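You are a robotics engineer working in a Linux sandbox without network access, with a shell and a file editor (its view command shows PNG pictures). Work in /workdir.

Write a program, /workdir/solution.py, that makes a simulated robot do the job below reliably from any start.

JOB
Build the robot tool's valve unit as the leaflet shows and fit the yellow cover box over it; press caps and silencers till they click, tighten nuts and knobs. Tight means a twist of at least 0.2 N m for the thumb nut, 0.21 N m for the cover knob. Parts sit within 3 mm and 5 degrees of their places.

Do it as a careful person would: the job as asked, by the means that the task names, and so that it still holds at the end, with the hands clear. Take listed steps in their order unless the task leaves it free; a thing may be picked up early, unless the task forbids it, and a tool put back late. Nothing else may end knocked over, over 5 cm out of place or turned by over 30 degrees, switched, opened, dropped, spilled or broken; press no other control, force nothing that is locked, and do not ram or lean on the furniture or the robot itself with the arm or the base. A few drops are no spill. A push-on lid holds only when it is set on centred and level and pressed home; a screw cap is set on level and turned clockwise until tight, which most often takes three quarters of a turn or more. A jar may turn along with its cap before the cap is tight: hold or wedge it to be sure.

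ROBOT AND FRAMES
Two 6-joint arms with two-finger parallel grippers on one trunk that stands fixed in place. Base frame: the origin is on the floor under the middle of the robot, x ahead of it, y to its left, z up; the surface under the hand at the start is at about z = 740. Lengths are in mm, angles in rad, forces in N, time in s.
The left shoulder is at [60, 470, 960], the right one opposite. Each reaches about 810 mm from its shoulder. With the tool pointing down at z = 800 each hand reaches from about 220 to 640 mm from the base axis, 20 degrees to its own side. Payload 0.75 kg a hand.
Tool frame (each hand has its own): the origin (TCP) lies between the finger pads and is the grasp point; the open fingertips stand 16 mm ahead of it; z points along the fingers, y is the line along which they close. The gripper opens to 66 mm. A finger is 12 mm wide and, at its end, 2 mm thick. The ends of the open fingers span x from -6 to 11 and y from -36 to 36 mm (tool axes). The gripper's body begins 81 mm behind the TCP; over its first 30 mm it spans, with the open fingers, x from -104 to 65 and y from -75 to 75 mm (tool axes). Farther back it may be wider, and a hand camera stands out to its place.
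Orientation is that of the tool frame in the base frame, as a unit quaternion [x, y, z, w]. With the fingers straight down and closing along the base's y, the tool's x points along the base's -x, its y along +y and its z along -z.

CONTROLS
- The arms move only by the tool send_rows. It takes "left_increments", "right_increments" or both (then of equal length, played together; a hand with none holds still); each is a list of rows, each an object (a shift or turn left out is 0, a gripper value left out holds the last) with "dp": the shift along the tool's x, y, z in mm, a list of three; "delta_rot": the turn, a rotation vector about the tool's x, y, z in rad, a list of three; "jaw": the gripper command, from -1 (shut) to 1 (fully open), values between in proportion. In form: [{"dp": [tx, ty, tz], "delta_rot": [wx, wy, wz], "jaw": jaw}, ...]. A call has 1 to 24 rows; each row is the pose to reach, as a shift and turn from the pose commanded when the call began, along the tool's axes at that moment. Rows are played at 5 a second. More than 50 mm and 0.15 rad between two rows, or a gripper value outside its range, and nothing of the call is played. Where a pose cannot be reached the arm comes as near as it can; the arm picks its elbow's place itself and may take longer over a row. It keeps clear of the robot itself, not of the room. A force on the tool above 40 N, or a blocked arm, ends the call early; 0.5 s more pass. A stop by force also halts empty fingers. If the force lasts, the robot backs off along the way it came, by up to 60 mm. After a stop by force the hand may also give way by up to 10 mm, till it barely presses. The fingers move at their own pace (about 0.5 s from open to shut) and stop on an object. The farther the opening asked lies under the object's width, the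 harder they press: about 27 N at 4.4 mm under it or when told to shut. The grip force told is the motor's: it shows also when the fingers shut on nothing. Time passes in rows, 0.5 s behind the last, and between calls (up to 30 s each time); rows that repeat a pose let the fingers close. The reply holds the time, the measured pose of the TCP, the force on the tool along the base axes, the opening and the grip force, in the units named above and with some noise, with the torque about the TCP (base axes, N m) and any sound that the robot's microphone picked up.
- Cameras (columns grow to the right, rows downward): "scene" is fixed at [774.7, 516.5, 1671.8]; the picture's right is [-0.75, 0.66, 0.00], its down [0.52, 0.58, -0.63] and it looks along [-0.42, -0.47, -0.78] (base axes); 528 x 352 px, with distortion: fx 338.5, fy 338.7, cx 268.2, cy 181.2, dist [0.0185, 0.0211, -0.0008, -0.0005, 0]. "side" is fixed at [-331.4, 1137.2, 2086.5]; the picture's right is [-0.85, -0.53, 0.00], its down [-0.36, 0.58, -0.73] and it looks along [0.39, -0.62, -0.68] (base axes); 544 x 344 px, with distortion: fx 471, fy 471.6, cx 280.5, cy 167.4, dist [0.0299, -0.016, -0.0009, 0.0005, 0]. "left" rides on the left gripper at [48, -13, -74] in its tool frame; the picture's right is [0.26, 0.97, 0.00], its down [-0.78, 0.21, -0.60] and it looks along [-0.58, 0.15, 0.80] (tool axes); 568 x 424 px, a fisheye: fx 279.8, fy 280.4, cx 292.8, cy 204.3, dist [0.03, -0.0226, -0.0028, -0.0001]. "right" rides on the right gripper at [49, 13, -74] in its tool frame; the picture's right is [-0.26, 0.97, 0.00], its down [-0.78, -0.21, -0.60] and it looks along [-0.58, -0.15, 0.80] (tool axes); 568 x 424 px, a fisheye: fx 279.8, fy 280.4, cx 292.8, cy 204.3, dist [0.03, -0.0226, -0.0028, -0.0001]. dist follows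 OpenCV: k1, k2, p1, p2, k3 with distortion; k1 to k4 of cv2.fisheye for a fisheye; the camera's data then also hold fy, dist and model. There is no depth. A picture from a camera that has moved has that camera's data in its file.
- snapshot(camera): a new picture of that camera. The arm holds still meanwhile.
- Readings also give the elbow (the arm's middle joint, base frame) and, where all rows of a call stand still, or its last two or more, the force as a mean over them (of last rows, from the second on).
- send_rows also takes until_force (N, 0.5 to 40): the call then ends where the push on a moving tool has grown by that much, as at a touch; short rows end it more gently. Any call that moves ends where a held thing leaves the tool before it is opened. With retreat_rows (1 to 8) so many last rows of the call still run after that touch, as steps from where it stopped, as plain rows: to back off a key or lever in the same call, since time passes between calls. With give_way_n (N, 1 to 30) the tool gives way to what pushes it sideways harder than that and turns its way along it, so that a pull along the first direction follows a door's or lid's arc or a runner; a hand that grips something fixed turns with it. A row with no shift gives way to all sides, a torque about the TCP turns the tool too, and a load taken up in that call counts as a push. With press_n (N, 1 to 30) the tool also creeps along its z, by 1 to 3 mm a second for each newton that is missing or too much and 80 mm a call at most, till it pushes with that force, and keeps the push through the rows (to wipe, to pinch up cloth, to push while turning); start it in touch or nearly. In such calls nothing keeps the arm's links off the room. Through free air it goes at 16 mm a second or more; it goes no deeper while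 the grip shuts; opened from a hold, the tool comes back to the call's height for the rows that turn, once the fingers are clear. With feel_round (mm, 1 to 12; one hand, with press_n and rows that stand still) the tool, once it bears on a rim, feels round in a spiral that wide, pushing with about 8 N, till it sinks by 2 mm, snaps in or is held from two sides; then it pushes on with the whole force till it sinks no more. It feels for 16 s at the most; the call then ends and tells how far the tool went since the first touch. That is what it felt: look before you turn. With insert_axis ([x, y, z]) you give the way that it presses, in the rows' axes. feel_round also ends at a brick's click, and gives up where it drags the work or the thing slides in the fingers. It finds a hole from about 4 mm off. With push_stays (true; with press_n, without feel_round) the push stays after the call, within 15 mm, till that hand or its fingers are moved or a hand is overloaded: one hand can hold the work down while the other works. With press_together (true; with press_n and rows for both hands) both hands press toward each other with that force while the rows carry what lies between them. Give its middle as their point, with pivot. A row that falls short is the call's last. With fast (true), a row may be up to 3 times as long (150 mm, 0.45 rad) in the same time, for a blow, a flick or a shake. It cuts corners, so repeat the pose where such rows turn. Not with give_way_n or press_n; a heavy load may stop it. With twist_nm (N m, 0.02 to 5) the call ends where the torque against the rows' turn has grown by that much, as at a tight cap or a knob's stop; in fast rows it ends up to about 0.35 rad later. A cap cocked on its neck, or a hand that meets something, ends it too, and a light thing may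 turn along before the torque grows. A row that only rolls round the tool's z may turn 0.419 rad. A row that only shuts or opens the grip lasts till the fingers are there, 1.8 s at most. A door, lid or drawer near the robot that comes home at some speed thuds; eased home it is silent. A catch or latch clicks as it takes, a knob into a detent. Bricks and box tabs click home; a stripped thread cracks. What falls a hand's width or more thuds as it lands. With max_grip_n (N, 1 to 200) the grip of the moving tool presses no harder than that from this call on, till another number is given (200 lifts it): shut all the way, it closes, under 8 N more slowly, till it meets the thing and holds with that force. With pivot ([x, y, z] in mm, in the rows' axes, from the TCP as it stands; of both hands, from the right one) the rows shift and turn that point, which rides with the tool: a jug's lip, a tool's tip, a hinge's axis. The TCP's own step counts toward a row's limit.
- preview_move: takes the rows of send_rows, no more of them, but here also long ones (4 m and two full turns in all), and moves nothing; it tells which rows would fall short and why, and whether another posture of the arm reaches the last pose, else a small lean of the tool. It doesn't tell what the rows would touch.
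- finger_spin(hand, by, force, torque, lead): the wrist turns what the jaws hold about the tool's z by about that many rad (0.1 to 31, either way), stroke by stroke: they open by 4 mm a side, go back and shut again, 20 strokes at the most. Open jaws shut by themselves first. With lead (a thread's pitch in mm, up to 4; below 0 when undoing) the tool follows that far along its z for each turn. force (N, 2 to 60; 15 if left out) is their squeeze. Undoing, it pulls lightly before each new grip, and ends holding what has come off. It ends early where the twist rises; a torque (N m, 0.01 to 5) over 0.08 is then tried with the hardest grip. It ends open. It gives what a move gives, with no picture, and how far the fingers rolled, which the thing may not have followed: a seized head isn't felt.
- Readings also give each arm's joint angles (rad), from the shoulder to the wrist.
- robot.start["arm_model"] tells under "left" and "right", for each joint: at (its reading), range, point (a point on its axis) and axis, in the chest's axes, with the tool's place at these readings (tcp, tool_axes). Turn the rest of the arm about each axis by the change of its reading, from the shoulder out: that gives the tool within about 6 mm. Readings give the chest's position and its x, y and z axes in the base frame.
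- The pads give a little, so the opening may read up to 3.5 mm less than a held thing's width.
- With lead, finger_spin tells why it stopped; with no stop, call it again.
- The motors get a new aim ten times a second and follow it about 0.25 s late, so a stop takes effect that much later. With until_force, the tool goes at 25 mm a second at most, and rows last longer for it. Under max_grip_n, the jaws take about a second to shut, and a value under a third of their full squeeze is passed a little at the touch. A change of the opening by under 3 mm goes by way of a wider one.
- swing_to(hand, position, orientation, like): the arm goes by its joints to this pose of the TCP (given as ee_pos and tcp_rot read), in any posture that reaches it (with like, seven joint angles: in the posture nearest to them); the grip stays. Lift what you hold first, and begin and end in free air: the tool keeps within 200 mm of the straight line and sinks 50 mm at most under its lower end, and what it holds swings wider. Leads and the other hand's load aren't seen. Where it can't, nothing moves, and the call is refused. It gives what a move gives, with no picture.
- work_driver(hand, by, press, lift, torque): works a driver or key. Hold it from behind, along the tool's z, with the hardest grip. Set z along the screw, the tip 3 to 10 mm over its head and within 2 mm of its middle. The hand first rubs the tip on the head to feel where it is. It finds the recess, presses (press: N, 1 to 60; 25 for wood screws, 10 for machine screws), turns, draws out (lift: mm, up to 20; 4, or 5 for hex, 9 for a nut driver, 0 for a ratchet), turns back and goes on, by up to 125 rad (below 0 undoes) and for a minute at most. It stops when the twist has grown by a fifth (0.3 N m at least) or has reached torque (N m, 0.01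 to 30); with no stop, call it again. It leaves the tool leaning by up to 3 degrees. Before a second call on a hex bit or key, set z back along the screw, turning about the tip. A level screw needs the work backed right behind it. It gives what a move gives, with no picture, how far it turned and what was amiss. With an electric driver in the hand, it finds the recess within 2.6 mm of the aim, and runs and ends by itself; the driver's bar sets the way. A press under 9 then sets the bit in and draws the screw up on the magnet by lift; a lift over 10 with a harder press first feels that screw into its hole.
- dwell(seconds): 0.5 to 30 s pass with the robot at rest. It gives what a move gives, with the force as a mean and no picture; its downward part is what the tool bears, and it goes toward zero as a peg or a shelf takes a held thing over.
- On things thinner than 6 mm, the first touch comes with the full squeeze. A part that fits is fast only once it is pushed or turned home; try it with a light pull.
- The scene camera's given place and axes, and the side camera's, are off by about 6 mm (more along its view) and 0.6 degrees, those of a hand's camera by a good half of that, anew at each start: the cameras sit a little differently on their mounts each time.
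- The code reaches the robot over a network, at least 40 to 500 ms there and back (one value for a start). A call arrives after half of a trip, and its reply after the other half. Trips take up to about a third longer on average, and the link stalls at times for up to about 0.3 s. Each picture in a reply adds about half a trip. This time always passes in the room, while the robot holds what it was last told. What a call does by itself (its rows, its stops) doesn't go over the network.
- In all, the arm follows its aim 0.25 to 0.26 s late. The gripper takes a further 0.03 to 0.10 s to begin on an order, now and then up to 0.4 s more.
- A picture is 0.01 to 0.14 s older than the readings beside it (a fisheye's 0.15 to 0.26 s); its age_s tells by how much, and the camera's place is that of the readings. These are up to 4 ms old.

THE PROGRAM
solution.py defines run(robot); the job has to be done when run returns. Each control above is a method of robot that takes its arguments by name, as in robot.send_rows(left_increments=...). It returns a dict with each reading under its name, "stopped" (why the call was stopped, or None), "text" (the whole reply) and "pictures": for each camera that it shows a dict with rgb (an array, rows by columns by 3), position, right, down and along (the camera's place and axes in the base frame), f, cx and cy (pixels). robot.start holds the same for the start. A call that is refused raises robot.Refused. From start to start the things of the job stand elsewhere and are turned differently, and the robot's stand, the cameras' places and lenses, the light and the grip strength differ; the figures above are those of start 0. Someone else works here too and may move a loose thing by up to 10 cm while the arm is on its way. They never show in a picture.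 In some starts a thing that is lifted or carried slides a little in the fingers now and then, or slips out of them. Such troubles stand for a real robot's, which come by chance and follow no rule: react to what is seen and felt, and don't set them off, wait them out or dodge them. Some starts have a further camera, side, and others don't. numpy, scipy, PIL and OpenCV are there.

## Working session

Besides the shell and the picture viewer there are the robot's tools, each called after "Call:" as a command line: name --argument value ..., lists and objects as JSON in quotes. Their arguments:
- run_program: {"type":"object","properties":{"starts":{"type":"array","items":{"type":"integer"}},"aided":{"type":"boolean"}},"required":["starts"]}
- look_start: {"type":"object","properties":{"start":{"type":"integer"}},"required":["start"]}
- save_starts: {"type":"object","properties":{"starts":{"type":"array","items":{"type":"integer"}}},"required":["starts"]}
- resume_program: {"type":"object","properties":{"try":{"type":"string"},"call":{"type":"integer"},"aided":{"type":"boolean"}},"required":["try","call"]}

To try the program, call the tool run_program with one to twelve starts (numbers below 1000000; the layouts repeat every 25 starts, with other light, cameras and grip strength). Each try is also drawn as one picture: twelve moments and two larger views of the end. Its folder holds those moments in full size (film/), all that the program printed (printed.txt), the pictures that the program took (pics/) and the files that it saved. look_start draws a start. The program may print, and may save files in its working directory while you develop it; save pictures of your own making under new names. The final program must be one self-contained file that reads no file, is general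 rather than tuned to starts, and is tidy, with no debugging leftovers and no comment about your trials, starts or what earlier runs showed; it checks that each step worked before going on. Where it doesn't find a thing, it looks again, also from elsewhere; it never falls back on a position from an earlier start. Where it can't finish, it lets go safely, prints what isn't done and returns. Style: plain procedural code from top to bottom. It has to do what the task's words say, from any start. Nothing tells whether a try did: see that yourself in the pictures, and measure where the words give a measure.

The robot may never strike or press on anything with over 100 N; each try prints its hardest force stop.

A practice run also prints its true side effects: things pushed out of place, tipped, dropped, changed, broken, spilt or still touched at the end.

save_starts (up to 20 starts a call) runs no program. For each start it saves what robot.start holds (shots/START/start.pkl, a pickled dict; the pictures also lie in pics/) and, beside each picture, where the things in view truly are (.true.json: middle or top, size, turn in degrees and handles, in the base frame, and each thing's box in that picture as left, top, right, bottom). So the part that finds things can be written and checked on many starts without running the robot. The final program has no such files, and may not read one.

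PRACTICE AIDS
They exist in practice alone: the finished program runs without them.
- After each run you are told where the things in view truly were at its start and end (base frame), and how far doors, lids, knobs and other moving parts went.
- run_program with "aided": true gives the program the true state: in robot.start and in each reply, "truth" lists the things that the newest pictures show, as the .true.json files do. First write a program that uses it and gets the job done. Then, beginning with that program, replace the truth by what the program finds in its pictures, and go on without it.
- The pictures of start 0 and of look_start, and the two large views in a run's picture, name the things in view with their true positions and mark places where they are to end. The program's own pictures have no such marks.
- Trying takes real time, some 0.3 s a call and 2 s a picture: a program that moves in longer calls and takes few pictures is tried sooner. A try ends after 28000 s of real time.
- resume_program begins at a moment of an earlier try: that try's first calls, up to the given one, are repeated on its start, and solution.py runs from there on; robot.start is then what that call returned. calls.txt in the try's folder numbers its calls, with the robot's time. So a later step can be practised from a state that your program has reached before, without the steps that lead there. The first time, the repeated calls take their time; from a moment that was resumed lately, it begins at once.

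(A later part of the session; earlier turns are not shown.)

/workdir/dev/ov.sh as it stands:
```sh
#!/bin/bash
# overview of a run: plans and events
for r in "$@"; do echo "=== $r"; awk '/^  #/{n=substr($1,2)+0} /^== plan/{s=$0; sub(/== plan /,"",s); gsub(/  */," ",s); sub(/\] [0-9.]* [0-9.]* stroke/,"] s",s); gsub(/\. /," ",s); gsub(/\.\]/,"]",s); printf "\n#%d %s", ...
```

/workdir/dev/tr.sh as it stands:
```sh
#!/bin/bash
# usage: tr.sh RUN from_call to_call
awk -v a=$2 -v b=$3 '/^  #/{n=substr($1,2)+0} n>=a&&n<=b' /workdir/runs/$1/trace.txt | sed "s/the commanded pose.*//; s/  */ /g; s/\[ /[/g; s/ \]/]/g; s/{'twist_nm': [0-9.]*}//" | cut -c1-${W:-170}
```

Call:
run_program --starts '[503,504,507,508,509,510,511,514,515,517,520,523]'

```text
start 503: the program ran to its end; ended at 1868 s after 839 calls; force stops 0; side effects: none; picture: runs/027_start503/film.png
truly, at the start (base frame, mm): air valve middle [433.0, 296.0, 760.0], turned -169.0 degrees; solenoid coil middle [758.0, 259.0, 752.0], turned 19.0 degrees; air valve middle [619.0, 221.0, 751.0], turned -69.0 degrees; solenoid coil middle [405.0, 269.0, 752.0], turned 13.0 degrees; air valve middle [301.0, 434.0, 774.0], turned 130.0 degrees; solenoid coil middle [584.0, 40.0, 752.0], turned 64.0 degrees; blanking block middle [425.0, 191.0, 758.0], turned -30.0 degrees; clamp bar middle [334.0, 287.0, 756.0], turned -81.0 degrees; yellow cover middle [407.0, -297.0, 815.0], turned 176.0 degrees; coil cap middle [427.0, 395.0, 746.0], turned 16.0 degrees; coil cap middle [243.0, 313.0, 746.0], turned -106.0 degrees; coil cap middle [259.0, 14.0, 746.0], turned -99.0 degrees; thumb nut middle [252.0, -116.0, 747.0], turned 107.0 degrees; exhaust silencer middle [614.0, -48.0, 759.0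], turned -122.0 degrees; cover knob middle [512.0, -176.0, 749.0], turned -58.0 degrees; thumb nut middle [619.0, -97.0, 747.0], turned 88.0 degrees
truly, at the end (base frame, mm): air valve middle [432.0, 16.0, 814.0], turned -90.0 degrees; solenoid coil middle [444.0, -48.0, 828.0], turned -41.0 degrees; air valve middle [432.0, -48.0, 814.0], turned -90.0 degrees; solenoid coil middle [445.0, 48.0, 828.0], turned -3.0 degrees; air valve middle [432.0, 48.0, 814.0], turned -90.0 degrees; solenoid coil middle [445.0, 16.0, 828.0], turned 39.0 degrees; blanking block middle [432.0, -16.0, 798.0], turned -90.0 degrees; clamp bar middle [417.0, 1.0, 820.0], turned 90.0 degrees; yellow cover middle [445.0, -1.0, 827.0], turned -90.0 degrees; coil cap middle [445.0, 48.0, 846.0], turned -15.0 degrees; coil cap middle [445.0, -48.0, 846.0], turned 43.0 degrees; coil cap middle [445.0, 16.0, 846.0], turned -9.0 degrees; thumb nut middle [416.0, 76.0, 831.0], turned -149.0 degrees; exhaust silencer middle [483.0, -32.0, 797.0], turned -152.0 degrees; cover knob middle [475.0, 95.0, 869.0], turned -128.0 degrees; thumb nut middle [416.0, -76.0, 831.0], turned -160.0 degrees
The valve unit is built and covered.

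start 504: the program ran to its end; ended at 2051 s after 956 calls; force stops 0; side effects: none; picture: runs/027_start504/film.png
truly, at the start (base frame, mm): air valve middle [311.0, 398.0, 774.0], turned 161.0 degrees; solenoid coil middle [277.0, 258.0, 752.0], turned 85.0 degrees; air valve middle [725.0, 194.0, 774.0], turned -23.0 degrees; solenoid coil middle [406.0, 504.0, 752.0], turned -8.0 degrees; air valve middle [584.0, 44.0, 751.0], turned 17.0 degrees; solenoid coil middle [600.0, 135.0, 752.0], turned -61.0 degrees; blanking block middle [329.0, 218.0, 758.0], turned -153.0 degrees; clamp bar middle [398.0, 293.0, 756.0], turned -88.0 degrees; yellow cover middle [403.0, -350.0, 815.0], turned 4.0 degrees; coil cap middle [447.0, 170.0, 746.0], turned 157.0 degrees; coil cap middle [291.0, 56.0, 746.0], turned 118.0 degrees; coil cap middle [290.0, -28.0, 746.0], turned -130.0 degrees; thumb nut middle [239.0, -6.0, 747.0], turned 90.0 degrees; exhaust silencer middle [607.0, 253.0, 759.0], turned 179.0 degrees; cover knob middle [446.0, -210.0, 749.0], turned -15.0 degrees; thumb nut middle [614.0, -75.0, 747.0], turned 97.0 degrees
truly, at the end (base frame, mm): air valve middle [432.0, 48.0, 814.0], turned -90.0 degrees; solenoid coil middle [446.0, 48.0, 828.0], turned 85.0 degrees; air valve middle [432.0, 16.0, 814.0], turned -90.0 degrees; solenoid coil middle [445.0, 16.0, 828.0], turned -95.0 degrees; air valve middle [432.0, -48.0, 814.0], turned -90.0 degrees; solenoid coil middle [445.0, -48.0, 828.0], turned -83.0 degrees; blanking block middle [432.0, -16.0, 798.0], turned -90.0 degrees; clamp bar middle [416.0, 0.0, 820.0], turned 90.0 degrees; yellow cover middle [444.0, -1.0, 827.0], turned -90.0 degrees; coil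 cap middle [445.0, 48.0, 846.0], turned 157.0 degrees; coil cap middle [445.0, 16.0, 846.0], turned 118.0 degrees; coil cap middle [445.0, -48.0, 846.0], turned -145.0 degrees; thumb nut middle [416.0, 76.0, 831.0], turned -70.0 degrees; exhaust silencer middle [483.0, -32.0, 797.0], turned -154.0 degrees; cover knob middle [475.0, 95.0, 869.0], turned 18.0 degrees; thumb nut middle [416.0, -76.0, 831.0], turned 158.0 degrees
The valve unit is built and covered.

start 507: the program ran to its end; ended at 1588 s after 763 calls; force stops 0; side effects: none; picture: runs/027_start507/film.png
truly, at the start (base frame, mm): air valve middle [407.0, 348.0, 774.0], turned 102.0 degrees; solenoid coil middle [581.0, 140.0, 752.0], turned -65.0 degrees; air valve middle [350.0, 231.0, 774.0], turned -118.0 degrees; solenoid coil middle [582.0, 69.0, 752.0], turned -68.0 degrees; air valve middle [532.0, -111.0, 774.0], turned -158.0 degrees; solenoid coil middle [617.0, 197.0, 752.0], turned -161.0 degrees; blanking block middle [526.0, -230.0, 758.0], turned -105.0 degrees; clamp bar middle [249.0, 142.0, 756.0], turned -57.0 degrees; yellow cover middle [498.0, -533.0, 815.0], turned -95.0 degrees; coil cap middle [588.0, 255.0, 746.0], turned -80.0 degrees; coil cap middle [345.0, 394.0, 746.0], turned -108.0 degrees; coil cap middle [240.0, -235.0, 746.0], turned 167.0 degrees; thumb nut middle [367.0, -383.0, 747.0], turned 162.0 degrees; exhaust silencer middle [528.0, -15.0, 759.0], turned -16.0 degrees; cover knob middle [360.0, -330.0, 749.0], turned 11.0 degrees; thumb nut middle [429.0, -342.0, 747.0], turned -56.0 degrees
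truly, at the end (base frame, mm): air valve middle [382.0, -198.0, 814.0], turned -90.0 degrees; solenoid coil middle [396.0, -102.0, 828.0], turned -77.0 degrees; air valve middle [382.0, -134.0, 814.0], turned -90.0 degrees; solenoid coil middle [395.0, -197.0, 828.0], turned -142.0 degrees; air valve middle [382.0, -102.0, 814.0], turned -90.0 degrees; solenoid coil middle [395.0, -134.0, 828.0], turned 154.0 degrees; blanking block middle [382.0, -166.0, 798.0], turned -90.0 degrees; clamp bar middle [366.0, -150.0, 820.0], turned -90.0 degrees; yellow cover middle [395.0, -149.0, 827.0], turned -90.0 degrees; coil cap middle [395.0, -134.0, 846.0], turned -95.0 degrees; coil cap middle [395.0, -198.0, 846.0], turned -167.0 degrees; thumb nut middle [366.0, -74.0, 831.0], turned -38.0 degrees; exhaust silencer middle [433.0, -182.0, 797.0], turned -45.0 degrees; cover knob middle [425.0, -55.0, 869.0], turned 118.0 degrees; cover knob middle [425.0, -245.0, 869.0], turned 63.0 degrees
The valve unit is built and covered.

start 508: the program ran to its end; ended at 1862 s after 855 calls; force stops 0; side effects: none; picture: runs/027_start508/film.png
truly, at the start (base frame, mm): air valve middle [419.0, 134.0, 774.0], turned 121.0 degrees; solenoid coil middle [288.0, 248.0, 752.0], turned -69.0 degrees; air valve middle [617.0, -63.0, 774.0], turned 84.0 degrees; solenoid coil middle [610.0, 94.0, 752.0], turned -95.0 degrees; air valve middle [734.0, 311.0, 774.0], turned 15.0 degrees; solenoid coil middle [302.0, 309.0, 752.0], turned -35.0 degrees; blanking block middle [362.0, 253.0, 758.0], turned 117.0 degrees; clamp bar middle [292.0, 122.0, 756.0], turned -108.0 degrees; yellow cover middle [525.0, -433.0, 815.0], turned -165.0 degrees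; coil cap middle [636.0, 167.0, 746.0], turned 123.0 degrees; coil cap middle [447.0, 363.0, 746.0], turned 118.0 degrees; coil cap middle [358.0, 135.0, 746.0], turned 54.0 degrees; thumb nut middle [270.0, -166.0, 747.0], turned 56.0 degrees; exhaust silencer middle [431.0, 207.0, 759.0], turned 141.0 degrees; cover knob middle [611.0, 4.0, 749.0], turned -126.0 degrees; thumb nut middle [556.0, -224.0, 747.0], turned 176.0 degrees
truly, at the end (base frame, mm): air valve middle [432.0, -2.0, 814.0], turned -90.0 degrees; solenoid coil middle [445.0, -2.0, 828.0], turned -37.0 degrees; air valve middle [432.0, -98.0, 814.0], turned -90.0 degrees; solenoid coil middle [445.0, -98.0, 828.0], turned -125.0 degrees; air valve middle [432.0, -34.0, 814.0], turned -90.0 degrees; solenoid coil middle [445.0, -35.0, 828.0], turned -35.0 degrees; blanking block middle [432.0, -66.0, 798.0], turned -90.0 degrees; clamp bar middle [416.0, -51.0, 820.0], turned -90.0 degrees; yellow cover middle [444.0, -51.0, 827.0], turned -90.0 degrees; coil cap middle [445.0, -98.0, 846.0], turned 94.0 degrees; coil cap middle [445.0, -2.0, 846.0], turned 88.0 degrees; coil cap middle [445.0, -34.0, 846.0], turned 40.0 degrees; thumb nut middle [416.0, 26.0, 831.0], turned 122.0 degrees; exhaust silencer middle [483.0, -18.0, 797.0], turned 126.0 degrees; cover knob middle [475.0, 45.0, 869.0], turned -132.0 degrees; thumb nut middle [416.0, -126.0, 831.0], turned 83.0 degrees
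The valve unit is built and covered.

start 509: the program ran to its end; ended at 1880 s after 917 calls; force stops 0; side effects: none; picture: runs/027_start509/film.png
truly, at the start (base frame, mm): air valve middle [253.0, 340.0, 774.0], turned 114.0 degrees; solenoid coil middle [416.0, 134.0, 752.0], turned 13.0 degrees; air valve middle [440.0, 197.0, 774.0], turned 15.0 degrees; solenoid coil middle [436.0, 414.0, 752.0], turned -164.0 degrees; air valve middle [429.0, 100.0, 751.0], turned -62.0 degrees; solenoid coil middle [603.0, 36.0, 752.0], turned 86.0 degrees; blanking block middle [378.0, 213.0, 758.0], turned 47.0 degrees; clamp bar middle [285.0, 90.0, 756.0], turned -103.0 degrees; yellow cover middle [421.0, -468.0, 815.0], turned 34.0 degrees; coil cap middle [331.0, 350.0, 746.0], turned -135.0 degrees; coil cap middle [625.0, 103.0, 746.0], turned 112.0 degrees; coil cap middle [585.0, -31.0, 746.0], turned -14.0 degrees; thumb nut middle [297.0, -102.0, 747.0], turned -30.0 degrees; exhaust silencer middle [618.0, 261.0, 759.0], turned 159.0 degrees; cover knob middle [630.0, -88.0, 749.0], turned 64.0 degrees; thumb nut middle [330.0, -307.0, 747.0], turned 127.0 degrees
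truly, at the end (base frame, mm): air valve middle [432.0, -148.0, 814.0], turned -90.0 degrees; solenoid coil middle [445.0, -52.0, 828.0], turned 23.0 degrees; air valve middle [432.0, -84.0, 814.0], turned -90.0 degrees; solenoid coil middle [445.0, -84.0, 828.0], turned -51.0 degrees; air valve middle [432.0, -52.0, 814.0], turned -90.0 degrees; solenoid coil middle [445.0, -148.0, 828.0], turned 54.0 degrees; blanking block middle [432.0, -116.0, 798.0], turned 90.0 degrees; clamp bar middle [416.0, -100.0, 820.0], turned -90.0 degrees; yellow cover middle [445.0, -102.0, 827.0], turned -90.0 degrees; coil cap middle [445.0, -52.0, 846.0], turned -119.0 degrees; coil cap middle [445.0, -84.0, 846.0], turned 87.0 degrees; coil cap middle [445.0, -148.0, 846.0], turned -29.0 degrees; thumb nut middle [416.0, -176.0, 831.0], turned 101.0 degrees; exhaust silencer middle [483.0, -132.0, 797.0], turned 24.0 degrees; cover knob middle [475.0, -195.0, 869.0], turned 168.0 degrees; thumb nut middle [416.0, -24.0, 831.0], turned -176.0 degrees
The valve unit is built and covered.

start 510: the program ran to its end; ended at 1676 s after 756 calls; force stops 0; side effects: none; picture: runs/027_start510/film.png
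truly, at the start (base frame, mm): air valve middle [600.0, 73.0, 774.0], turned -128.0 degrees; solenoid coil middle [379.0, 305.0, 752.0], turned -82.0 degrees; air valve middle [494.0, 538.0, 774.0], turned -76.0 degrees; solenoid coil middle [677.0, 230.0, 752.0], turned -117.0 degrees; air valve middle [343.0, 440.0, 774.0], turned 178.0 degrees; solenoid coil middle [615.0, 187.0, 752.0], turned 47.0 degrees; blanking block middle [396.0, 204.0, 758.0], turned 28.0 degrees; clamp bar middle [259.0, 249.0, 756.0], turned -99.0 degrees; yellow cover middle [419.0, -333.0, 815.0], turned 3.0 degrees; coil cap middle [334.0, 333.0, 746.0], turned 34.0 degrees; coil cap middle [309.0, 150.0, 746.0], turned 76.0 degrees; coil cap middle [230.0, 86.0, 746.0], turned -37.0 degrees; thumb nut middle [580.0, -204.0, 747.0], turned -170.0 degrees; exhaust silencer middle [565.0, 101.0, 749.0], turned 108.0 degrees; cover knob middle [315.0, -176.0, 749.0], turned -130.0 degrees; thumb nut middle [282.0, -51.0, 747.0], turned -63.0 degrees
truly, at the end (base frame, mm): air valve middle [432.0, -48.0, 814.0], turned -90.0 degrees; solenoid coil middle [445.0, 48.0, 828.0], turned -98.0 degrees; air valve middle [432.0, 16.0, 814.0], turned -90.0 degrees; solenoid coil middle [445.0, -48.0, 828.0], turned -157.0 degrees; air valve middle [432.0, 48.0, 814.0], turned -90.0 degrees; solenoid coil middle [445.0, 16.0, 828.0], turned -5.0 degrees; blanking block middle [432.0, -16.0, 798.0], turned 90.0 degrees; clamp bar middle [416.0, -1.0, 820.0], turned 90.0 degrees; yellow cover middle [444.0, -1.0, 827.0], turned -90.0 degrees; coil cap middle [445.0, 16.0, 846.0], turned 5.0 degrees; coil cap middle [445.0, 48.0, 846.0], turned 74.0 degrees; coil cap middle [445.0, -48.0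, 846.0], turned -159.0 degrees; thumb nut middle [416.0, -76.0, 831.0], turned -173.0 degrees; exhaust silencer middle [483.0, -32.0, 797.0], turned 16.0 degrees; cover knob middle [475.0, 95.0, 869.0], turned -106.0 degrees; thumb nut middle [416.0, 76.0, 831.0], turned 77.0 degrees
Not done: knob

start 511: the program ran to its end; ended at 1897 s after 820 calls; force stops 1, the hardest at 40 N; side effects: none; picture: runs/027_start511/film.png
truly, at the start (base frame, mm): air valve middle [354.0, -22.0, 774.0], turned -68.0 degrees; solenoid coil middle [438.0, 1.0, 752.0], turned -142.0 degrees; air valve middle [465.0, 203.0, 774.0], turned -164.0 degrees; solenoid coil middle [442.0, 107.0, 752.0], turned 99.0 degrees; air valve middle [677.0, 198.0, 774.0], turned 34.0 degrees; solenoid coil middle [352.0, 213.0, 752.0], turned 178.0 degrees; blanking block middle [606.0, 59.0, 758.0], turned -180.0 degrees; clamp bar middle [251.0, 72.0, 756.0], turned -102.0 degrees; yellow cover middle [565.0, -522.0, 815.0], turned -173.0 degrees; coil cap middle [334.0, 106.0, 746.0], turned -44.0 degrees; coil cap middle [326.0, 160.0, 746.0], turned 36.0 degrees; coil cap middle [639.0, -82.0, 746.0], turned 145.0 degrees; thumb nut middle [598.0, -142.0, 747.0], turned -146.0 degrees; exhaust silencer middle [400.0, 247.0, 759.0], turned -110.0 degrees; cover knob middle [273.0, -161.0, 749.0], turned 64.0 degrees; thumb nut middle [567.0, -284.0, 747.0], turned -89.0 degrees
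truly, at the end (base frame, mm): air valve middle [432.0, -152.0, 814.0], turned -90.0 degrees; solenoid coil middle [445.0, -152.0, 828.0], turned -102.0 degrees; air valve middle [432.0, -184.0, 814.0], turned -90.0 degrees; solenoid coil middle [446.0, -184.0, 828.0], turned 97.0 degrees; air valve middle [432.0, -248.0, 814.0], turned -90.0 degrees; solenoid coil middle [445.0, -248.0, 828.0], turned 119.0 degrees; blanking block middle [432.0, -216.0, 798.0], turned 90.0 degrees; clamp bar middle [416.0, -201.0, 820.0], turned -90.0 degrees; yellow cover middle [445.0, -200.0, 827.0], turned -90.0 degrees; coil cap middle [445.0, -152.0, 846.0], turned -60.0 degrees; coil cap middle [445.0, -184.0, 846.0], turned 21.0 degrees; coil cap middle [445.0, -248.0, 846.0], turned 175.0 degrees; thumb nut middle [416.0, -276.0, 831.0], turned 140.0 degrees; exhaust silencer middle [483.0, -232.0, 797.0], turned 175.0 degrees; cover knob middle [475.0, -105.0, 869.0], turned -28.0 degrees; thumb nut middle [416.0, -124.0, 831.0], turned 18.0 degrees
The valve unit is built and covered.

start 514: the program ran to its end; ended at 1599 s after 710 calls; force stops 0; side effects: none; picture: runs/027_start514/film.png
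truly, at the start (base frame, mm): air valve middle [491.0, 485.0, 774.0], turned 141.0 degrees; solenoid coil middle [376.0, 335.0, 752.0], turned -40.0 degrees; air valve middle [254.0, 417.0, 774.0], turned -158.0 degrees; solenoid coil middle [306.0, 419.0, 752.0], turned -78.0 degrees; air valve middle [638.0, 232.0, 774.0], turned -24.0 degrees; solenoid coil middle [365.0, 423.0, 752.0], turned -31.0 degrees; blanking block middle [413.0, 218.0, 758.0], turned -52.0 degrees; clamp bar middle [277.0, 264.0, 756.0], turned -80.0 degrees; yellow cover middle [464.0, -409.0, 815.0], turned -34.0 degrees; coil cap middle [352.0, 180.0, 746.0], turned 133.0 degrees; coil cap middle [445.0, 294.0, 746.0], turned -40.0 degrees; coil cap middle [568.0, 127.0, 746.0], turned 64.0 degrees; thumb nut middle [290.0, 53.0, 747.0], turned 112.0 degrees; exhaust silencer middle [555.0, 497.0, 759.0], turned -173.0 degrees; cover knob middle [577.0, -120.0, 749.0], turned 110.0 degrees; thumb nut middle [330.0, -252.0, 747.0], turned 170.0 degrees
truly, at the end (base frame, mm): air valve middle [432.0, 16.0, 814.0], turned -90.0 degrees; solenoid coil middle [445.0, 16.0, 828.0], turned -67.0 degrees; air valve middle [432.0, 48.0, 814.0], turned -90.0 degrees; solenoid coil middle [445.0, 48.0, 828.0], turned -111.0 degrees; air valve middle [432.0, -48.0, 814.0], turned -90.0 degrees; solenoid coil middle [445.0, -48.0, 828.0], turned -37.0 degrees; blanking block middle [432.0, -16.0, 798.0], turned -90.0 degrees; clamp bar middle [415.0, 1.0, 820.0], turned 90.0 degrees; yellow cover middle [445.0, 0.0, 827.0], turned -90.0 degrees; coil cap middle [445.0, 48.0, 846.0], turned 132.0 degrees; coil cap middle [445.0, 16.0, 846.0], turned -72.0 degrees; coil cap middle [445.0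, -48.0, 846.0], turned 50.0 degrees; thumb nut middle [416.0, 76.0, 831.0], turned -152.0 degrees; exhaust silencer middle [483.0, 32.0, 797.0], turned 173.0 degrees; cover knob middle [475.0, 95.0, 869.0], turned 67.0 degrees; thumb nut middle [416.0, -76.0, 831.0], turned -23.0 degrees
Not done: knob

start 515: the program ran to its end; ended at 1877 s after 804 calls; force stops 0; side effects: none; picture: runs/027_start515/film.png
truly, at the start (base frame, mm): air valve middle [682.0, 407.0, 774.0], turned 75.0 degrees; solenoid coil middle [541.0, 459.0, 752.0], turned -65.0 degrees; air valve middle [407.0, 236.0, 774.0], turned -101.0 degrees; solenoid coil middle [235.0, -49.0, 752.0], turned -160.0 degrees; air valve middle [436.0, 148.0, 774.0], turned -20.0 degrees; solenoid coil middle [731.0, 197.0, 752.0], turned 130.0 degrees; blanking block middle [345.0, 367.0, 758.0], turned -110.0 degrees; clamp bar middle [250.0, 213.0, 756.0], turned -84.0 degrees; yellow cover middle [481.0, -463.0, 815.0], turned -110.0 degrees; coil cap middle [298.0, -81.0, 746.0], turned -59.0 degrees; coil cap middle [572.0, 75.0, 746.0], turned 155.0 degrees; coil cap middle [584.0, -77.0, 746.0], turned -8.0 degrees; thumb nut middle [620.0, -176.0, 747.0], turned 156.0 degrees; exhaust silencer middle [316.0, 80.0, 759.0], turned -132.0 degrees; cover knob middle [466.0, -238.0, 749.0], turned 95.0 degrees; thumb nut middle [381.0, -281.0, 747.0], turned 87.0 degrees
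truly, at the end (base frame, mm): air valve middle [432.0, -98.0, 814.0], turned -90.0 degrees; solenoid coil middle [445.0, -2.0, 828.0], turned -111.0 degrees; air valve middle [432.0, -2.0, 814.0], turned -90.0 degrees; solenoid coil middle [445.0, -34.0, 828.0], turned 82.0 degrees; air valve middle [432.0, -34.0, 814.0], turned -89.0 degrees; solenoid coil middle [444.0, -98.0, 828.0], turned 97.0 degrees; blanking block middle [432.0, -66.0, 798.0], turned -90.0 degrees; clamp bar middle [416.0, -50.0, 820.0], turned -90.0 degrees; yellow cover middle [445.0, -51.0, 827.0], turned -90.0 degrees; coil cap middle [445.0, -2.0, 846.0], turned -44.0 degrees; coil cap middle [445.0, -34.0, 846.0], turned 157.0 degrees; coil cap middle [445.0, -98.0, 846.0], turned 8.0 degrees; thumb nut middle [416.0, -126.0, 831.0], turned -75.0 degrees; exhaust silencer middle [483.0, -18.0, 797.0], turned -162.0 degrees; cover knob middle [475.0, 45.0, 869.0], turned -81.0 degrees; thumb nut middle [416.0, 26.0, 831.0], turned -145.0 degrees
The valve unit is built and covered.

start 517: the program ran to its end; ended at 1794 s after 779 calls; force stops 0; side effects: none; picture: runs/027_start517/film.png
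truly, at the start (base frame, mm): air valve middle [416.0, 409.0, 774.0], turned 61.0 degrees; solenoid coil middle [355.0, 504.0, 752.0], turned 12.0 degrees; air valve middle [632.0, 258.0, 774.0], turned 16.0 degrees; solenoid coil middle [745.0, 238.0, 752.0], turned 118.0 degrees; air valve middle [475.0, 176.0, 751.0], turned -134.0 degrees; solenoid coil middle [421.0, 255.0, 752.0], turned -162.0 degrees; blanking block middle [276.0, 56.0, 758.0], turned -77.0 degrees; clamp bar middle [254.0, 257.0, 756.0], turned -72.0 degrees; yellow cover middle [419.0, -424.0, 815.0], turned 55.0 degrees; coil cap middle [351.0, 295.0, 746.0], turned 154.0 degrees; coil cap middle [635.0, 452.0, 746.0], turned -147.0 degrees; coil cap middle [601.0, 171.0, 746.0], turned 48.0 degrees; thumb nut middle [612.0, -137.0, 747.0], turned 39.0 degrees; exhaust silencer middle [480.0, 422.0, 764.0], turned -17.0 degrees; cover knob middle [383.0, -170.0, 749.0], turned -108.0 degrees; thumb nut middle [593.0, -14.0, 747.0], turned 105.0 degrees
truly, at the end (base frame, mm): air valve middle [432.0, 48.0, 814.0], turned -90.0 degrees; solenoid coil middle [445.0, 16.0, 828.0], turned -98.0 degrees; air valve middle [432.0, 16.0, 814.0], turned -90.0 degrees; solenoid coil middle [446.0, -49.0, 828.0], turned 58.0 degrees; air valve middle [432.0, -48.0, 814.0], turned -90.0 degrees; solenoid coil middle [445.0, 48.0, 828.0], turned -177.0 degrees; blanking block middle [432.0, -17.0, 798.0], turned -90.0 degrees; clamp bar middle [416.0, 1.0, 820.0], turned 90.0 degrees; yellow cover middle [444.0, -1.0, 827.0], turned -90.0 degrees; coil cap middle [445.0, -48.0, 846.0], turned 169.0 degrees; coil cap middle [445.0, 48.0, 846.0], turned 163.0 degrees; coil cap middle [445.0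, 16.0, 846.0], turned 16.0 degrees; thumb nut middle [416.0, 76.0, 831.0], turned 165.0 degrees; exhaust silencer middle [483.0, -32.0, 797.0], turned -92.0 degrees; cover knob middle [475.0, -95.0, 869.0], turned -15.0 degrees; thumb nut middle [416.0, -76.0, 831.0], turned 158.0 degrees
The valve unit is built and covered.

start 520: the program ran to its end; ended at 1894 s after 720 calls; force stops 0; side effects: none; picture: runs/027_start520/film.png
truly, at the start (base frame, mm): air valve middle [329.0, 185.0, 774.0], turned -108.0 degrees; solenoid coil middle [484.0, 511.0, 752.0], turned 179.0 degrees; air valve middle [211.0, 417.0, 774.0], turned 90.0 degrees; solenoid coil middle [232.0, 13.0, 752.0], turned 128.0 degrees; air valve middle [386.0, 470.0, 774.0], turned 16.0 degrees; solenoid coil middle [547.0, 106.0, 752.0], turned -102.0 degrees; blanking block middle [567.0, 226.0, 758.0], turned 78.0 degrees; clamp bar middle [240.0, 260.0, 756.0], turned -90.0 degrees; yellow cover middle [482.0, -362.0, 815.0], turned 2.0 degrees; coil cap middle [310.0, 314.0, 746.0], turned -133.0 degrees; coil cap middle [344.0, 262.0, 746.0], turned 10.0 degrees; coil cap middle [315.0, 381.0, 746.0], turned -69.0 degrees; thumb nut middle [240.0, -197.0, 747.0], turned -92.0 degrees; exhaust silencer middle [197.0, 353.0, 759.0], turned 27.0 degrees; cover knob middle [538.0, -15.0, 749.0], turned 5.0 degrees; thumb nut middle [536.0, -133.0, 747.0], turned -23.0 degrees
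truly, at the end (base frame, mm): air valve middle [382.0, 16.0, 814.0], turned -90.0 degrees; solenoid coil middle [395.0, 48.0, 828.0], turned 133.0 degrees; air valve middle [382.0, -48.0, 814.0], turned -91.0 degrees; air valve middle [382.0, 48.0, 814.0], turned -90.0 degrees; solenoid coil middle [395.0, -48.0, 828.0], turned -127.0 degrees; blanking block middle [382.0, -16.0, 798.0], turned 90.0 degrees; clamp bar middle [366.0, 1.0, 820.0], turned 90.0 degrees; yellow cover middle [396.0, -2.0, 827.0], turned -90.0 degrees; coil cap middle [395.0, 48.0, 846.0], turned -149.0 degrees; coil cap middle [395.0, 16.0, 846.0], turned -21.0 degrees; coil cap middle [395.0, -48.0, 846.0], turned -159.0 degrees; cover knob middle [425.0, 95.0, 869.0], turned 106.0 degrees; thumb nut middle [366.0, -76.0, 831.0], turned -112.0 degrees; exhaust silencer middle [433.0, 32.0, 797.0], turned -14.0 degrees; cover knob middle [425.0, -95.0, 869.0], turned 66.0 degrees; bar rest middle [239.0, 260.0, 746.0], turned -90.0 degrees
The valve unit is built and covered.

start 523: the program ran to its end; ended at 1746 s after 849 calls; force stops 0; side effects: none; picture: runs/027_start523/film.png
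truly, at the start (base frame, mm): air valve middle [606.0, 361.0, 751.0], turned -130.0 degrees; solenoid coil middle [631.0, 103.0, 752.0], turned 92.0 degrees; air valve middle [621.0, 198.0, 774.0], turned -44.0 degrees; solenoid coil middle [321.0, 273.0, 752.0], turned -95.0 degrees; air valve middle [386.0, 337.0, 774.0], turned -18.0 degrees; solenoid coil middle [352.0, 160.0, 752.0], turned -154.0 degrees; blanking block middle [414.0, 80.0, 758.0], turned 99.0 degrees; clamp bar middle [263.0, 182.0, 756.0], turned -86.0 degrees; yellow cover middle [581.0, -493.0, 815.0], turned -54.0 degrees; coil cap middle [355.0, 64.0, 746.0], turned -143.0 degrees; coil cap middle [233.0, 37.0, 746.0], turned -37.0 degrees; coil cap middle [290.0, -166.0, 746.0], turned 142.0 degrees; thumb nut middle [245.0, -132.0, 747.0], turned 174.0 degrees; exhaust silencer middle [286.0, 5.0, 759.0], turned 119.0 degrees; cover knob middle [502.0, -305.0, 749.0], turned 102.0 degrees; thumb nut middle [348.0, -396.0, 747.0], turned 90.0 degrees
truly, at the end (base frame, mm): air valve middle [432.0, -148.0, 814.0], turned -90.0 degrees; solenoid coil middle [445.0, -148.0, 828.0], turned 76.0 degrees; air valve middle [432.0, -84.0, 814.0], turned -90.0 degrees; solenoid coil middle [445.0, -84.0, 828.0], turned -81.0 degrees; air valve middle [432.0, -52.0, 814.0], turned -90.0 degrees; solenoid coil middle [445.0, -52.0, 828.0], turned -121.0 degrees; blanking block middle [432.0, -117.0, 798.0], turned 90.0 degrees; clamp bar middle [415.0, -100.0, 820.0], turned -90.0 degrees; yellow cover middle [445.0, -101.0, 827.0], turned -90.0 degrees; coil cap middle [445.0, -148.0, 846.0], turned 171.0 degrees; exhaust silencer middle [483.0, -68.0, 797.0], turned 104.0 degrees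; cover knob middle [475.0, -5.0, 869.0], turned 106.0 degrees; exhaust silencer middle [483.0, -132.0, 797.0], turned 16.0 degrees; cover knob middle [475.0, -195.0, 869.0], turned 167.0 degrees; bar rest middle [261.0, 181.0, 746.0], turned -85.0 degrees
The valve unit is built and covered.
```

```bash
cd /workdir; G="===|LOST|SLIP|STOP|OOR|pop|thud|no" W=300 dev/ov.sh $(cd runs; ls -d 027_*) | grep -v "^#[0-9]* knob.*T$" ; G="===|knob|cover" W=300 dev/ov.sh 027_start510 027_start514
```

```text
=== 027_start503
#570 knob right cost 9.0 REGRIP w 29 tilt 8>8 [ 508 -175 740] [290 -30 740] s 0
=== 027_start504
#63 silencer left cost 0.9 final w 15 tilt 16>16 [614 255 740] [490 33 778] s 0 SLIPPED STOP LOST
#162 valve right cost 7.7 final w 54 tilt 50>40 [250 -80 751] [439 17 780] s 0 STOP SLIPPED LOST
#523 coil left cost 0.9 final w 26 tilt 8>8 [413 505 740] [453 49 816] s 0 SLIPPED STOP LOST
#654 knob right cost 10.6 REGRIP w 29 tilt 0>0 [ 454 -208 740] [250 -50 740] s 0
=== 027_start507
#659 knob right cost 8.1 final w 29 tilt 30>30 [572 -11 740] [ 425 -246 860] s 300
#662 knob left cost 11.7 REGRIP w 29 tilt 40>40 [570 -11 740] [240 30 740] s 0
=== 027_start508
#84 knob right cost 18.5 REGRIP w 29 tilt 27>27 [553 1 740] [290 -30 740] s 0
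#571 knob left cost 17.4 REGRIP w 29 tilt 45>45 [610 3 740] [390 150 740] s 0
=== 027_start509
#609 knob right cost 9.9 final w 29 tilt 30>30 [ 498 -288 740] [479 -6 860] s 90
#813 knob right cost 13.1 REGRIP w 29 tilt 32>32 [634 -89 740] [250 -50 740] s 0
=== 027_start510
#75 silencer left cost 7.1 final w 15 tilt 50>45 [280 50 750] [480 -32 778] s 0 STOP <thud> SLIPPED LOST
#564 knob right cost 13.2 REGRIP w 29 tilt 30>30 [590 -30 740] [240 60 740] s 0
#607 knob right cost 10.1 REGRIP w 29 tilt 8>8 [ 312 -176 740] [290 -30 740] s 0
=== 027_start511
 no no no
#720 knob right cost 3.0 final w 29 tilt 8>8 [ 626 -240 740] [ 473 -295 860] s 315
=== 027_start514
#397 coil left cost 1.5 final w 26 tilt 16>16 [375 336 740] [444 17 816] s 0 STOP <thud> SLIPPED LOST
#510 knob left cost 13.3 REGRIP w 29 tilt 40>40 [600 27 740] [370 200 740] s 0
#513 cover right cost 13.4 REGRIP w 11 tilt 0>0 [ 463 -408 740] [ 440 -280 740] s 0 STOP SLIPPED LOST
#563 knob right cost 11.8 REGRIP w 29 tilt 30>30 [ 575 -118 740] [240 -60 740] s 0
=== 027_start515
#208 thumb nut left cost 2.8 final w 26 tilt 0>0 [280 -20 740] [417 27 824] s 315 pull15.6 STOP pull19.1 1.7 2.6 3.5 4.4 5.2 5.4
#559 knob right cost 13.0 REGRIP w 29 tilt 8>8 [ 468 -236 740] [ 250 -110 740] s 0
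#563 knob right cost 13.0 REGRIP w 29 tilt 8>8 [ 466 -237 740] [ 250 -110 740] s 0
=== 027_start517
#275 thumb nut right cost 11.5 REGRIP w 26 tilt 40>40 [589 -16 740] [ 270 -250 740] s 0 LOST
#537 knob right cost 8.9 REGRIP w 29 tilt 8>8 [ 380 -172 740] [240 30 740] s 0
=== 027_start520
#483 knob left cost 10.5 REGRIP w 29 tilt 35>35 [537 -16 740] [370 230 740] s 0
=== 027_start523
=== 027_start510
#564 knob right cost 13.2 REGRIP w 29 tilt 30>30 [590 -30 740] [240 60 740] s 0
#566 cover right cost 12.9 REGRIP w 11 tilt 0>0 [ 417 -334 740] [ 490 -290 740] s 0
#579 cover right cost 7.5 final w 11 tilt 37>37 [ 490 -290 740] [442 -0 752] s 0 m3.3 m3.9 m1.4
#607 knob right cost 10.1 REGRIP w 29 tilt 8>8 [ 312 -176 740] [290 -30 740] s 0
#621 knob left cost 4.8 final w 29 tilt 8>8 [290 -30 740] [473 95 860] s 150 pull0.4 1.0 1.6 2.1 2.6 3.1 3.6 4.2 4.7 5.2 5.7 6.2 6.8 7.1 7.4 7.6 7.7T 7.8T LOST
=== 027_start514
#510 knob left cost 13.3 REGRIP w 29 tilt 40>40 [600 27 740] [370 200 740] s 0
#513 cover right cost 13.4 REGRIP w 11 tilt 0>0 [ 463 -408 740] [ 440 -280 740] s 0 STOP SLIPPED LOST
#538 cover right cost 11.0 final w 11 tilt 45>45 [ 423 -376 740] [443 1 752] s 0 m3.6 m1.8
#563 knob right cost 11.8 REGRIP w 29 tilt 30>30 [ 575 -118 740] [240 -60 740] s 0
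#582 knob left cost 5.0 final w 29 tilt 8>8 [240 -60 740] [474 96 860] s 150 pull0.7 1.0 1.6 2.1 2.6 3.1 3.6 4.2 4.7 5.2 5.7 6.2 6.8 7.1 7.4 7.6 7.9T 8.0T LOST
```

```bash
cd /workdir && wc -l src/* && W=190 dev/tr.sh 027_start510 560 570 && W=190 dev/tr.sh 027_start514 506 516
```

```text
   101 src/a_head.py
    75 src/b_solids.py
   181 src/b_things.py
    30 src/c_colours.py
   234 src/d_vision.py
   263 src/e_arm.py
   281 src/f_plan.py
   125 src/g_survey.py
   302 src/h_find.py
   439 src/i_handle.py
    49 src/j_run.py
    60 src/z_dev.py
  2140 total
 #560 t=1227 r 5 seat_part/come_down [442.7 -46.1 871.5] off [-0.5 -0.2 1.8] 0.1 deg F [4. 3. 4.] Tz 0.01 w 16.5 g 31.8 
 #561 t=1229 r 7 push_in/lower [444.8 -46.9 861.6] off [1.6 -1.1 2.4] 0.6 deg F [11. 12. 12.] Tz 0.03 w 16.5 g 32.0 heard: snap
 left [1.63 -1.05 2.42]
 #562 t=1230 r 1 seat_part/push_in [444.8 -46.9 861.6] off [0. 0. 0.] 0.0 deg F [6. 5. 9.] Tz 0.03 w 16.5 g 32.2 
 #563 t=1232 r 1 put/let_go/set_fingers [444.9 -47.1 861.7] off [0.1 -0.2 0.1] 0.1 deg F [-1. -0. 1.] Tz -0.03 w 28.0 g 0.1 
 #564 t=1233 r 3 let_go/rise [444.1 -47.9 894.6] off [-0.8 -0.8 -2.1] 0.1 deg F [2. 2. -7.] Tz 0.03 w 28.0 g 0.0 
== plan knob right cost 13.2 REGRIP w 29 tilt 30>30 [590. -30. 740.] [240. 60. 740.] 45.0 45.0 stroke 0
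 #565 t=1254 r 14 pick/travel [586.4 -34.5 799.6] off [1. -0.7 2.1] 0.3 deg F [-11. -10. 4.] Tz 0.05 w 66.2 g 0.0 
 #566 picture 73 right
 fit knob 0.59 30 [-3.91 -2.35 -0.49 -0. 0.01 -0.41] [0.92 0.63 1. 0.4 0.4 3.36]
 fit knob 0.58 30 [-3.9 -2.43 -0.47 0. 0.01 -0.67] [0.93 0.64 1.01 0.4 0.4 3.33]
 fit knob 0.61 36 [-3.99 -1.91 -0.46 -0.01 0. 1.53] [0.9 0.45 0.96 0.39 0.4 3.42]
 fit knob 0.61 36 [-3.99 -1.91 -0.46 -0.01 0. 1.53] [0.9 0.45 0.96 0.39 0.4 3.42]
 fit knob 0.45 26 [-3.83 -2.79 -0.17 -0. -0. 0.29] [0.82 0.59 0.9 0.4 0.39 3.26]
 fit knob 0.45 26 [-3.82 -2.78 -0.18 -0. -0.01 0.22] [0.84 0.6 0.9 0.4 0.4 3.28]
 fit knob 0.53 25 [-4.03 -2.65 -0.07 0.01 0. -0.81] [0.89 0.57 0.93 0.4 0.4 3.81]
 fit knob 0.57 26 [-4.5 -2.41 0.08 0. -0.01 -0.15] [0.88 0.6 0.96 0.4 0.4 3.87]
 fit knob 0.61 best
 support 2.59 3870.0
CHECKPOINT 566 cpu 149 real 2303
== plan cover right cost 12.9 REGRIP w 11 tilt 0>0 [417. -334. 740.] [490. -290. 740.] 27.0 27.0 stroke 0
 #567 t=1268 r 20 pick/travel [347. -336.2 993.7] off [-0.1 0.7 0.2] 0.3 deg F [11. 4. 0.] Tz 0.02 w 66.2 g 0.1 
 #568 picture 74 right
 fit cover 0.82 275 [-0.41 -0.41 -0.06 -0.05 0.1 -0.07] [0.43 0.19 0.47 0.19 0.22 0.14]
 fit cover 0.82 275 [-0.41 -0.41 -0.06 -0.05 0.1 -0.07] [0.43 0.19 0.47 0.19 0.22 0.14]
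 fit cover 0.82 best
 support 2.38 35928.0
 #569 t=1272 r 19 pick/come_down [417.9 -335.3 907.8] off [-0.6 -1.5 -0.] 0.4 deg F [2. 0. 5.] Tz 0.04 w 27.0 g 0.0 
 #570 t=1274 r 4 make_move/pick [418.9 -334.7 885.2] off [0.5 -0.9 -0.2] 0.4 deg F [1. 0. 5.] Tz -0.02 w 27.0 g 0.1 
 #506 t=1109 l 4 seat_part/come_down [442.2 -45. 869.8] off [-0.7 0.5 -1.4] 0.2 deg F [5. -5. 4.] Tz -0.03 w 16.3 g 21.5 
 #507 t=1111 l 6 push_in/lower [442.8 -44.8 860.8] off [-0. 0.7 0.1] 0.3 deg F [1. -1. 10.] Tz 0.0 w 16.2 g 22.4 heard: snap
 left [-0.02 0.7 0.14]
 #508 t=1112 l 1 seat_part/push_in [442.8 -44.8 860.8] off [0. 0. 0.] 0.0 deg F [3. -3. 10.] Tz -0.01 w 16.2 g 21.9 
 #509 t=1114 l 1 put/let_go/set_fingers [442.8 -44.7 860.8] off [-0. 0.1 0.] 0.2 deg F [-2. 3. -1.] Tz 0.02 w 28.0 g 0.0 
 #510 t=1115 l 4 let_go/rise [443.7 -45.1 893.3] off [0.8 -0.4 -2.5] 0.5 deg F [1. -0. -7.] Tz 0.03 w 28.0 g 0.0 
== plan knob left cost 13.3 REGRIP w 29 tilt 40>40 [600. 27. 740.] [370. 200. 740.] 45.0 45.0 stroke 0
 #511 t=1131 l 24 pick/travel [569.4 14. 884.8] off [-27.1 -19.5 90.9] 31.4 deg F [-17. 13. 1.] Tz -0.1 w 65.8 g 0.2 
 #512 t=1134 l 11 pick/travel [598.1 33. 799.] off [1.6 -0.5 5.1] 0.5 deg F [-1. -0. 3.] Tz -0.19 w 65.8 g 0.1 
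 #513 picture 67 left
 fit knob 0.78 35 [-0.26 0.7 0.36 -0.01 0. 0.87] [0.21 0.28 1.02 0.4 0.4 2.35]
 fit knob 0.78 35 [-0.26 0.7 0.36 -0.01 0. 0.87] [0.21 0.28 1.02 0.4 0.4 2.35]
 fit knob 0.50 21 [-0.34 0.51 0.16 -0. 0. -0.56] [0.3 0.4 1.16 0.4 0.4 4.32]
 fit knob 0.50 21 [-0.34 0.51 0.16 -0. 0. -0.56] [0.3 0.4 1.16 0.4 0.4 4.32]
 fit knob 0.85 39 [-0.25 0.74 0.1 -0. 0. 2.05] [0.2 0.26 0.97 0.4 0.4 2.4]
 fit knob 0.85 39 [-0.25 0.74 0.1 -0. 0. 2.05] [0.2 0.26 0.97 0.4 0.4 2.4]
 fit knob 0.36 15 [0.84 0.14 -0.06 -0. 0. 0.96] [0.37 0.48 1.13 0.4 0.4 3.94]
 fit knob 0.36 15 [0.84 0.14 -0.06 -0. 0. 0.96] [0.37 0.48 1.13 0.4 0.4 3.94]
 fit knob 0.85 best
 support 1.32 2781.0
CHECKPOINT 513 cpu 121 real 2067
== plan cover right cost 13.4 REGRIP w 11 tilt 0>0 [463. -408. 740.] [440. -280. 740.] 27.0 27.0 stroke 0
 #514 t=1147 l 24 travel/travel [362.9 465.7 1012.4] off [72.9 -34.3 2.4] 16.0 deg F [10. -0. 2.] Tz 0.07 w 65.8 g 0.0 
 #515 t=1149 l 4 travel/travel [289.1 497.1 1009.3] off [-0.9 -2.9 -0.7] 0.3 deg F [9. 0. 2.] Tz 0.03 w 65.8 g 0.0 
 #516 t=1154 r 24 pick/travel [519.8 -447. 994.2] off [-0.8 0.2 0.7] 0.3 deg F [-15. -1. -5.] Tz 0.04 w 66.1 g 0.0 
```

```bash
cd /workdir && cat src/j_run.py
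```

```text
# ------------------------------------------------------------------ the job

def explore(job):
    """Calibrates the arms and finds everything on the table; returns whether both hands have seen the fixture."""
    views = []
    for hand in HANDS:
        views += calibration_tour(job, job[hand]) + survey_tour(job, job[hand])
    if min(len(job[hand]["sights"]) for hand in HANDS) < 3:
        views += survey_again(job, 0.4)
    if min(len(job[hand]["sights"]) for hand in HANDS) < 3:
        return False
    find_fittings(job, placed_anew(job, views))
    for kinds in FAMILIES:
        find_parts(job, views, kinds)
    for kind in STEPS:
        for _ in range(missing(job, kind)):
            search(job, kind, kind["seats"][0])
    trace_parts(job)  # DEV
    return True


def do_step(job, kind):
    """Fits all parts of a kind; returns whether they are in their seats, and tight if they should be."""
    for move, seat in clearing_moves(job, kind):
        if np.isfinite(move["cost"]):
            make_move(job, move, seat)
    for seat in kind["seats"][len(fitted(job, kind)):]:
        checkpoint(job)  # DEV
        if not install(job, kind, seat):
            return False
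    return kind["fixing"] != "screw" or all(part["tight"] or tighten(job, part) or tighten(job, part) for part in fitted(job, kind))


def run(robot):
    guess = guess_fixture(robot.start["pictures"].values())
    fixture = pose((*guess[:2], TABLE_Z))
    job = dict(robot=robot, fixture_guess=guess, fixture=fixture, parts=[], clicked=False, others=[(ROBOT_BASE, np.eye(4)), (UNEXPLORED, fixture)],
               **{hand: new_arm(robot.start, hand) for hand in HANDS})
    left = list(STEPS)
    try:
        if explore(job):
            while left and do_step(job, left[0]):
                left.pop(0)
        for hand in HANDS:
            travel(job, job[hand], PARKED[hand], OPEN)
    except robot.Refused as refusal:
        print("The robot refused a move:", refusal)
    print("Not done: " + ", ".join(kind["name"] for kind in left) if left else "The valve unit is built and covered.")
```

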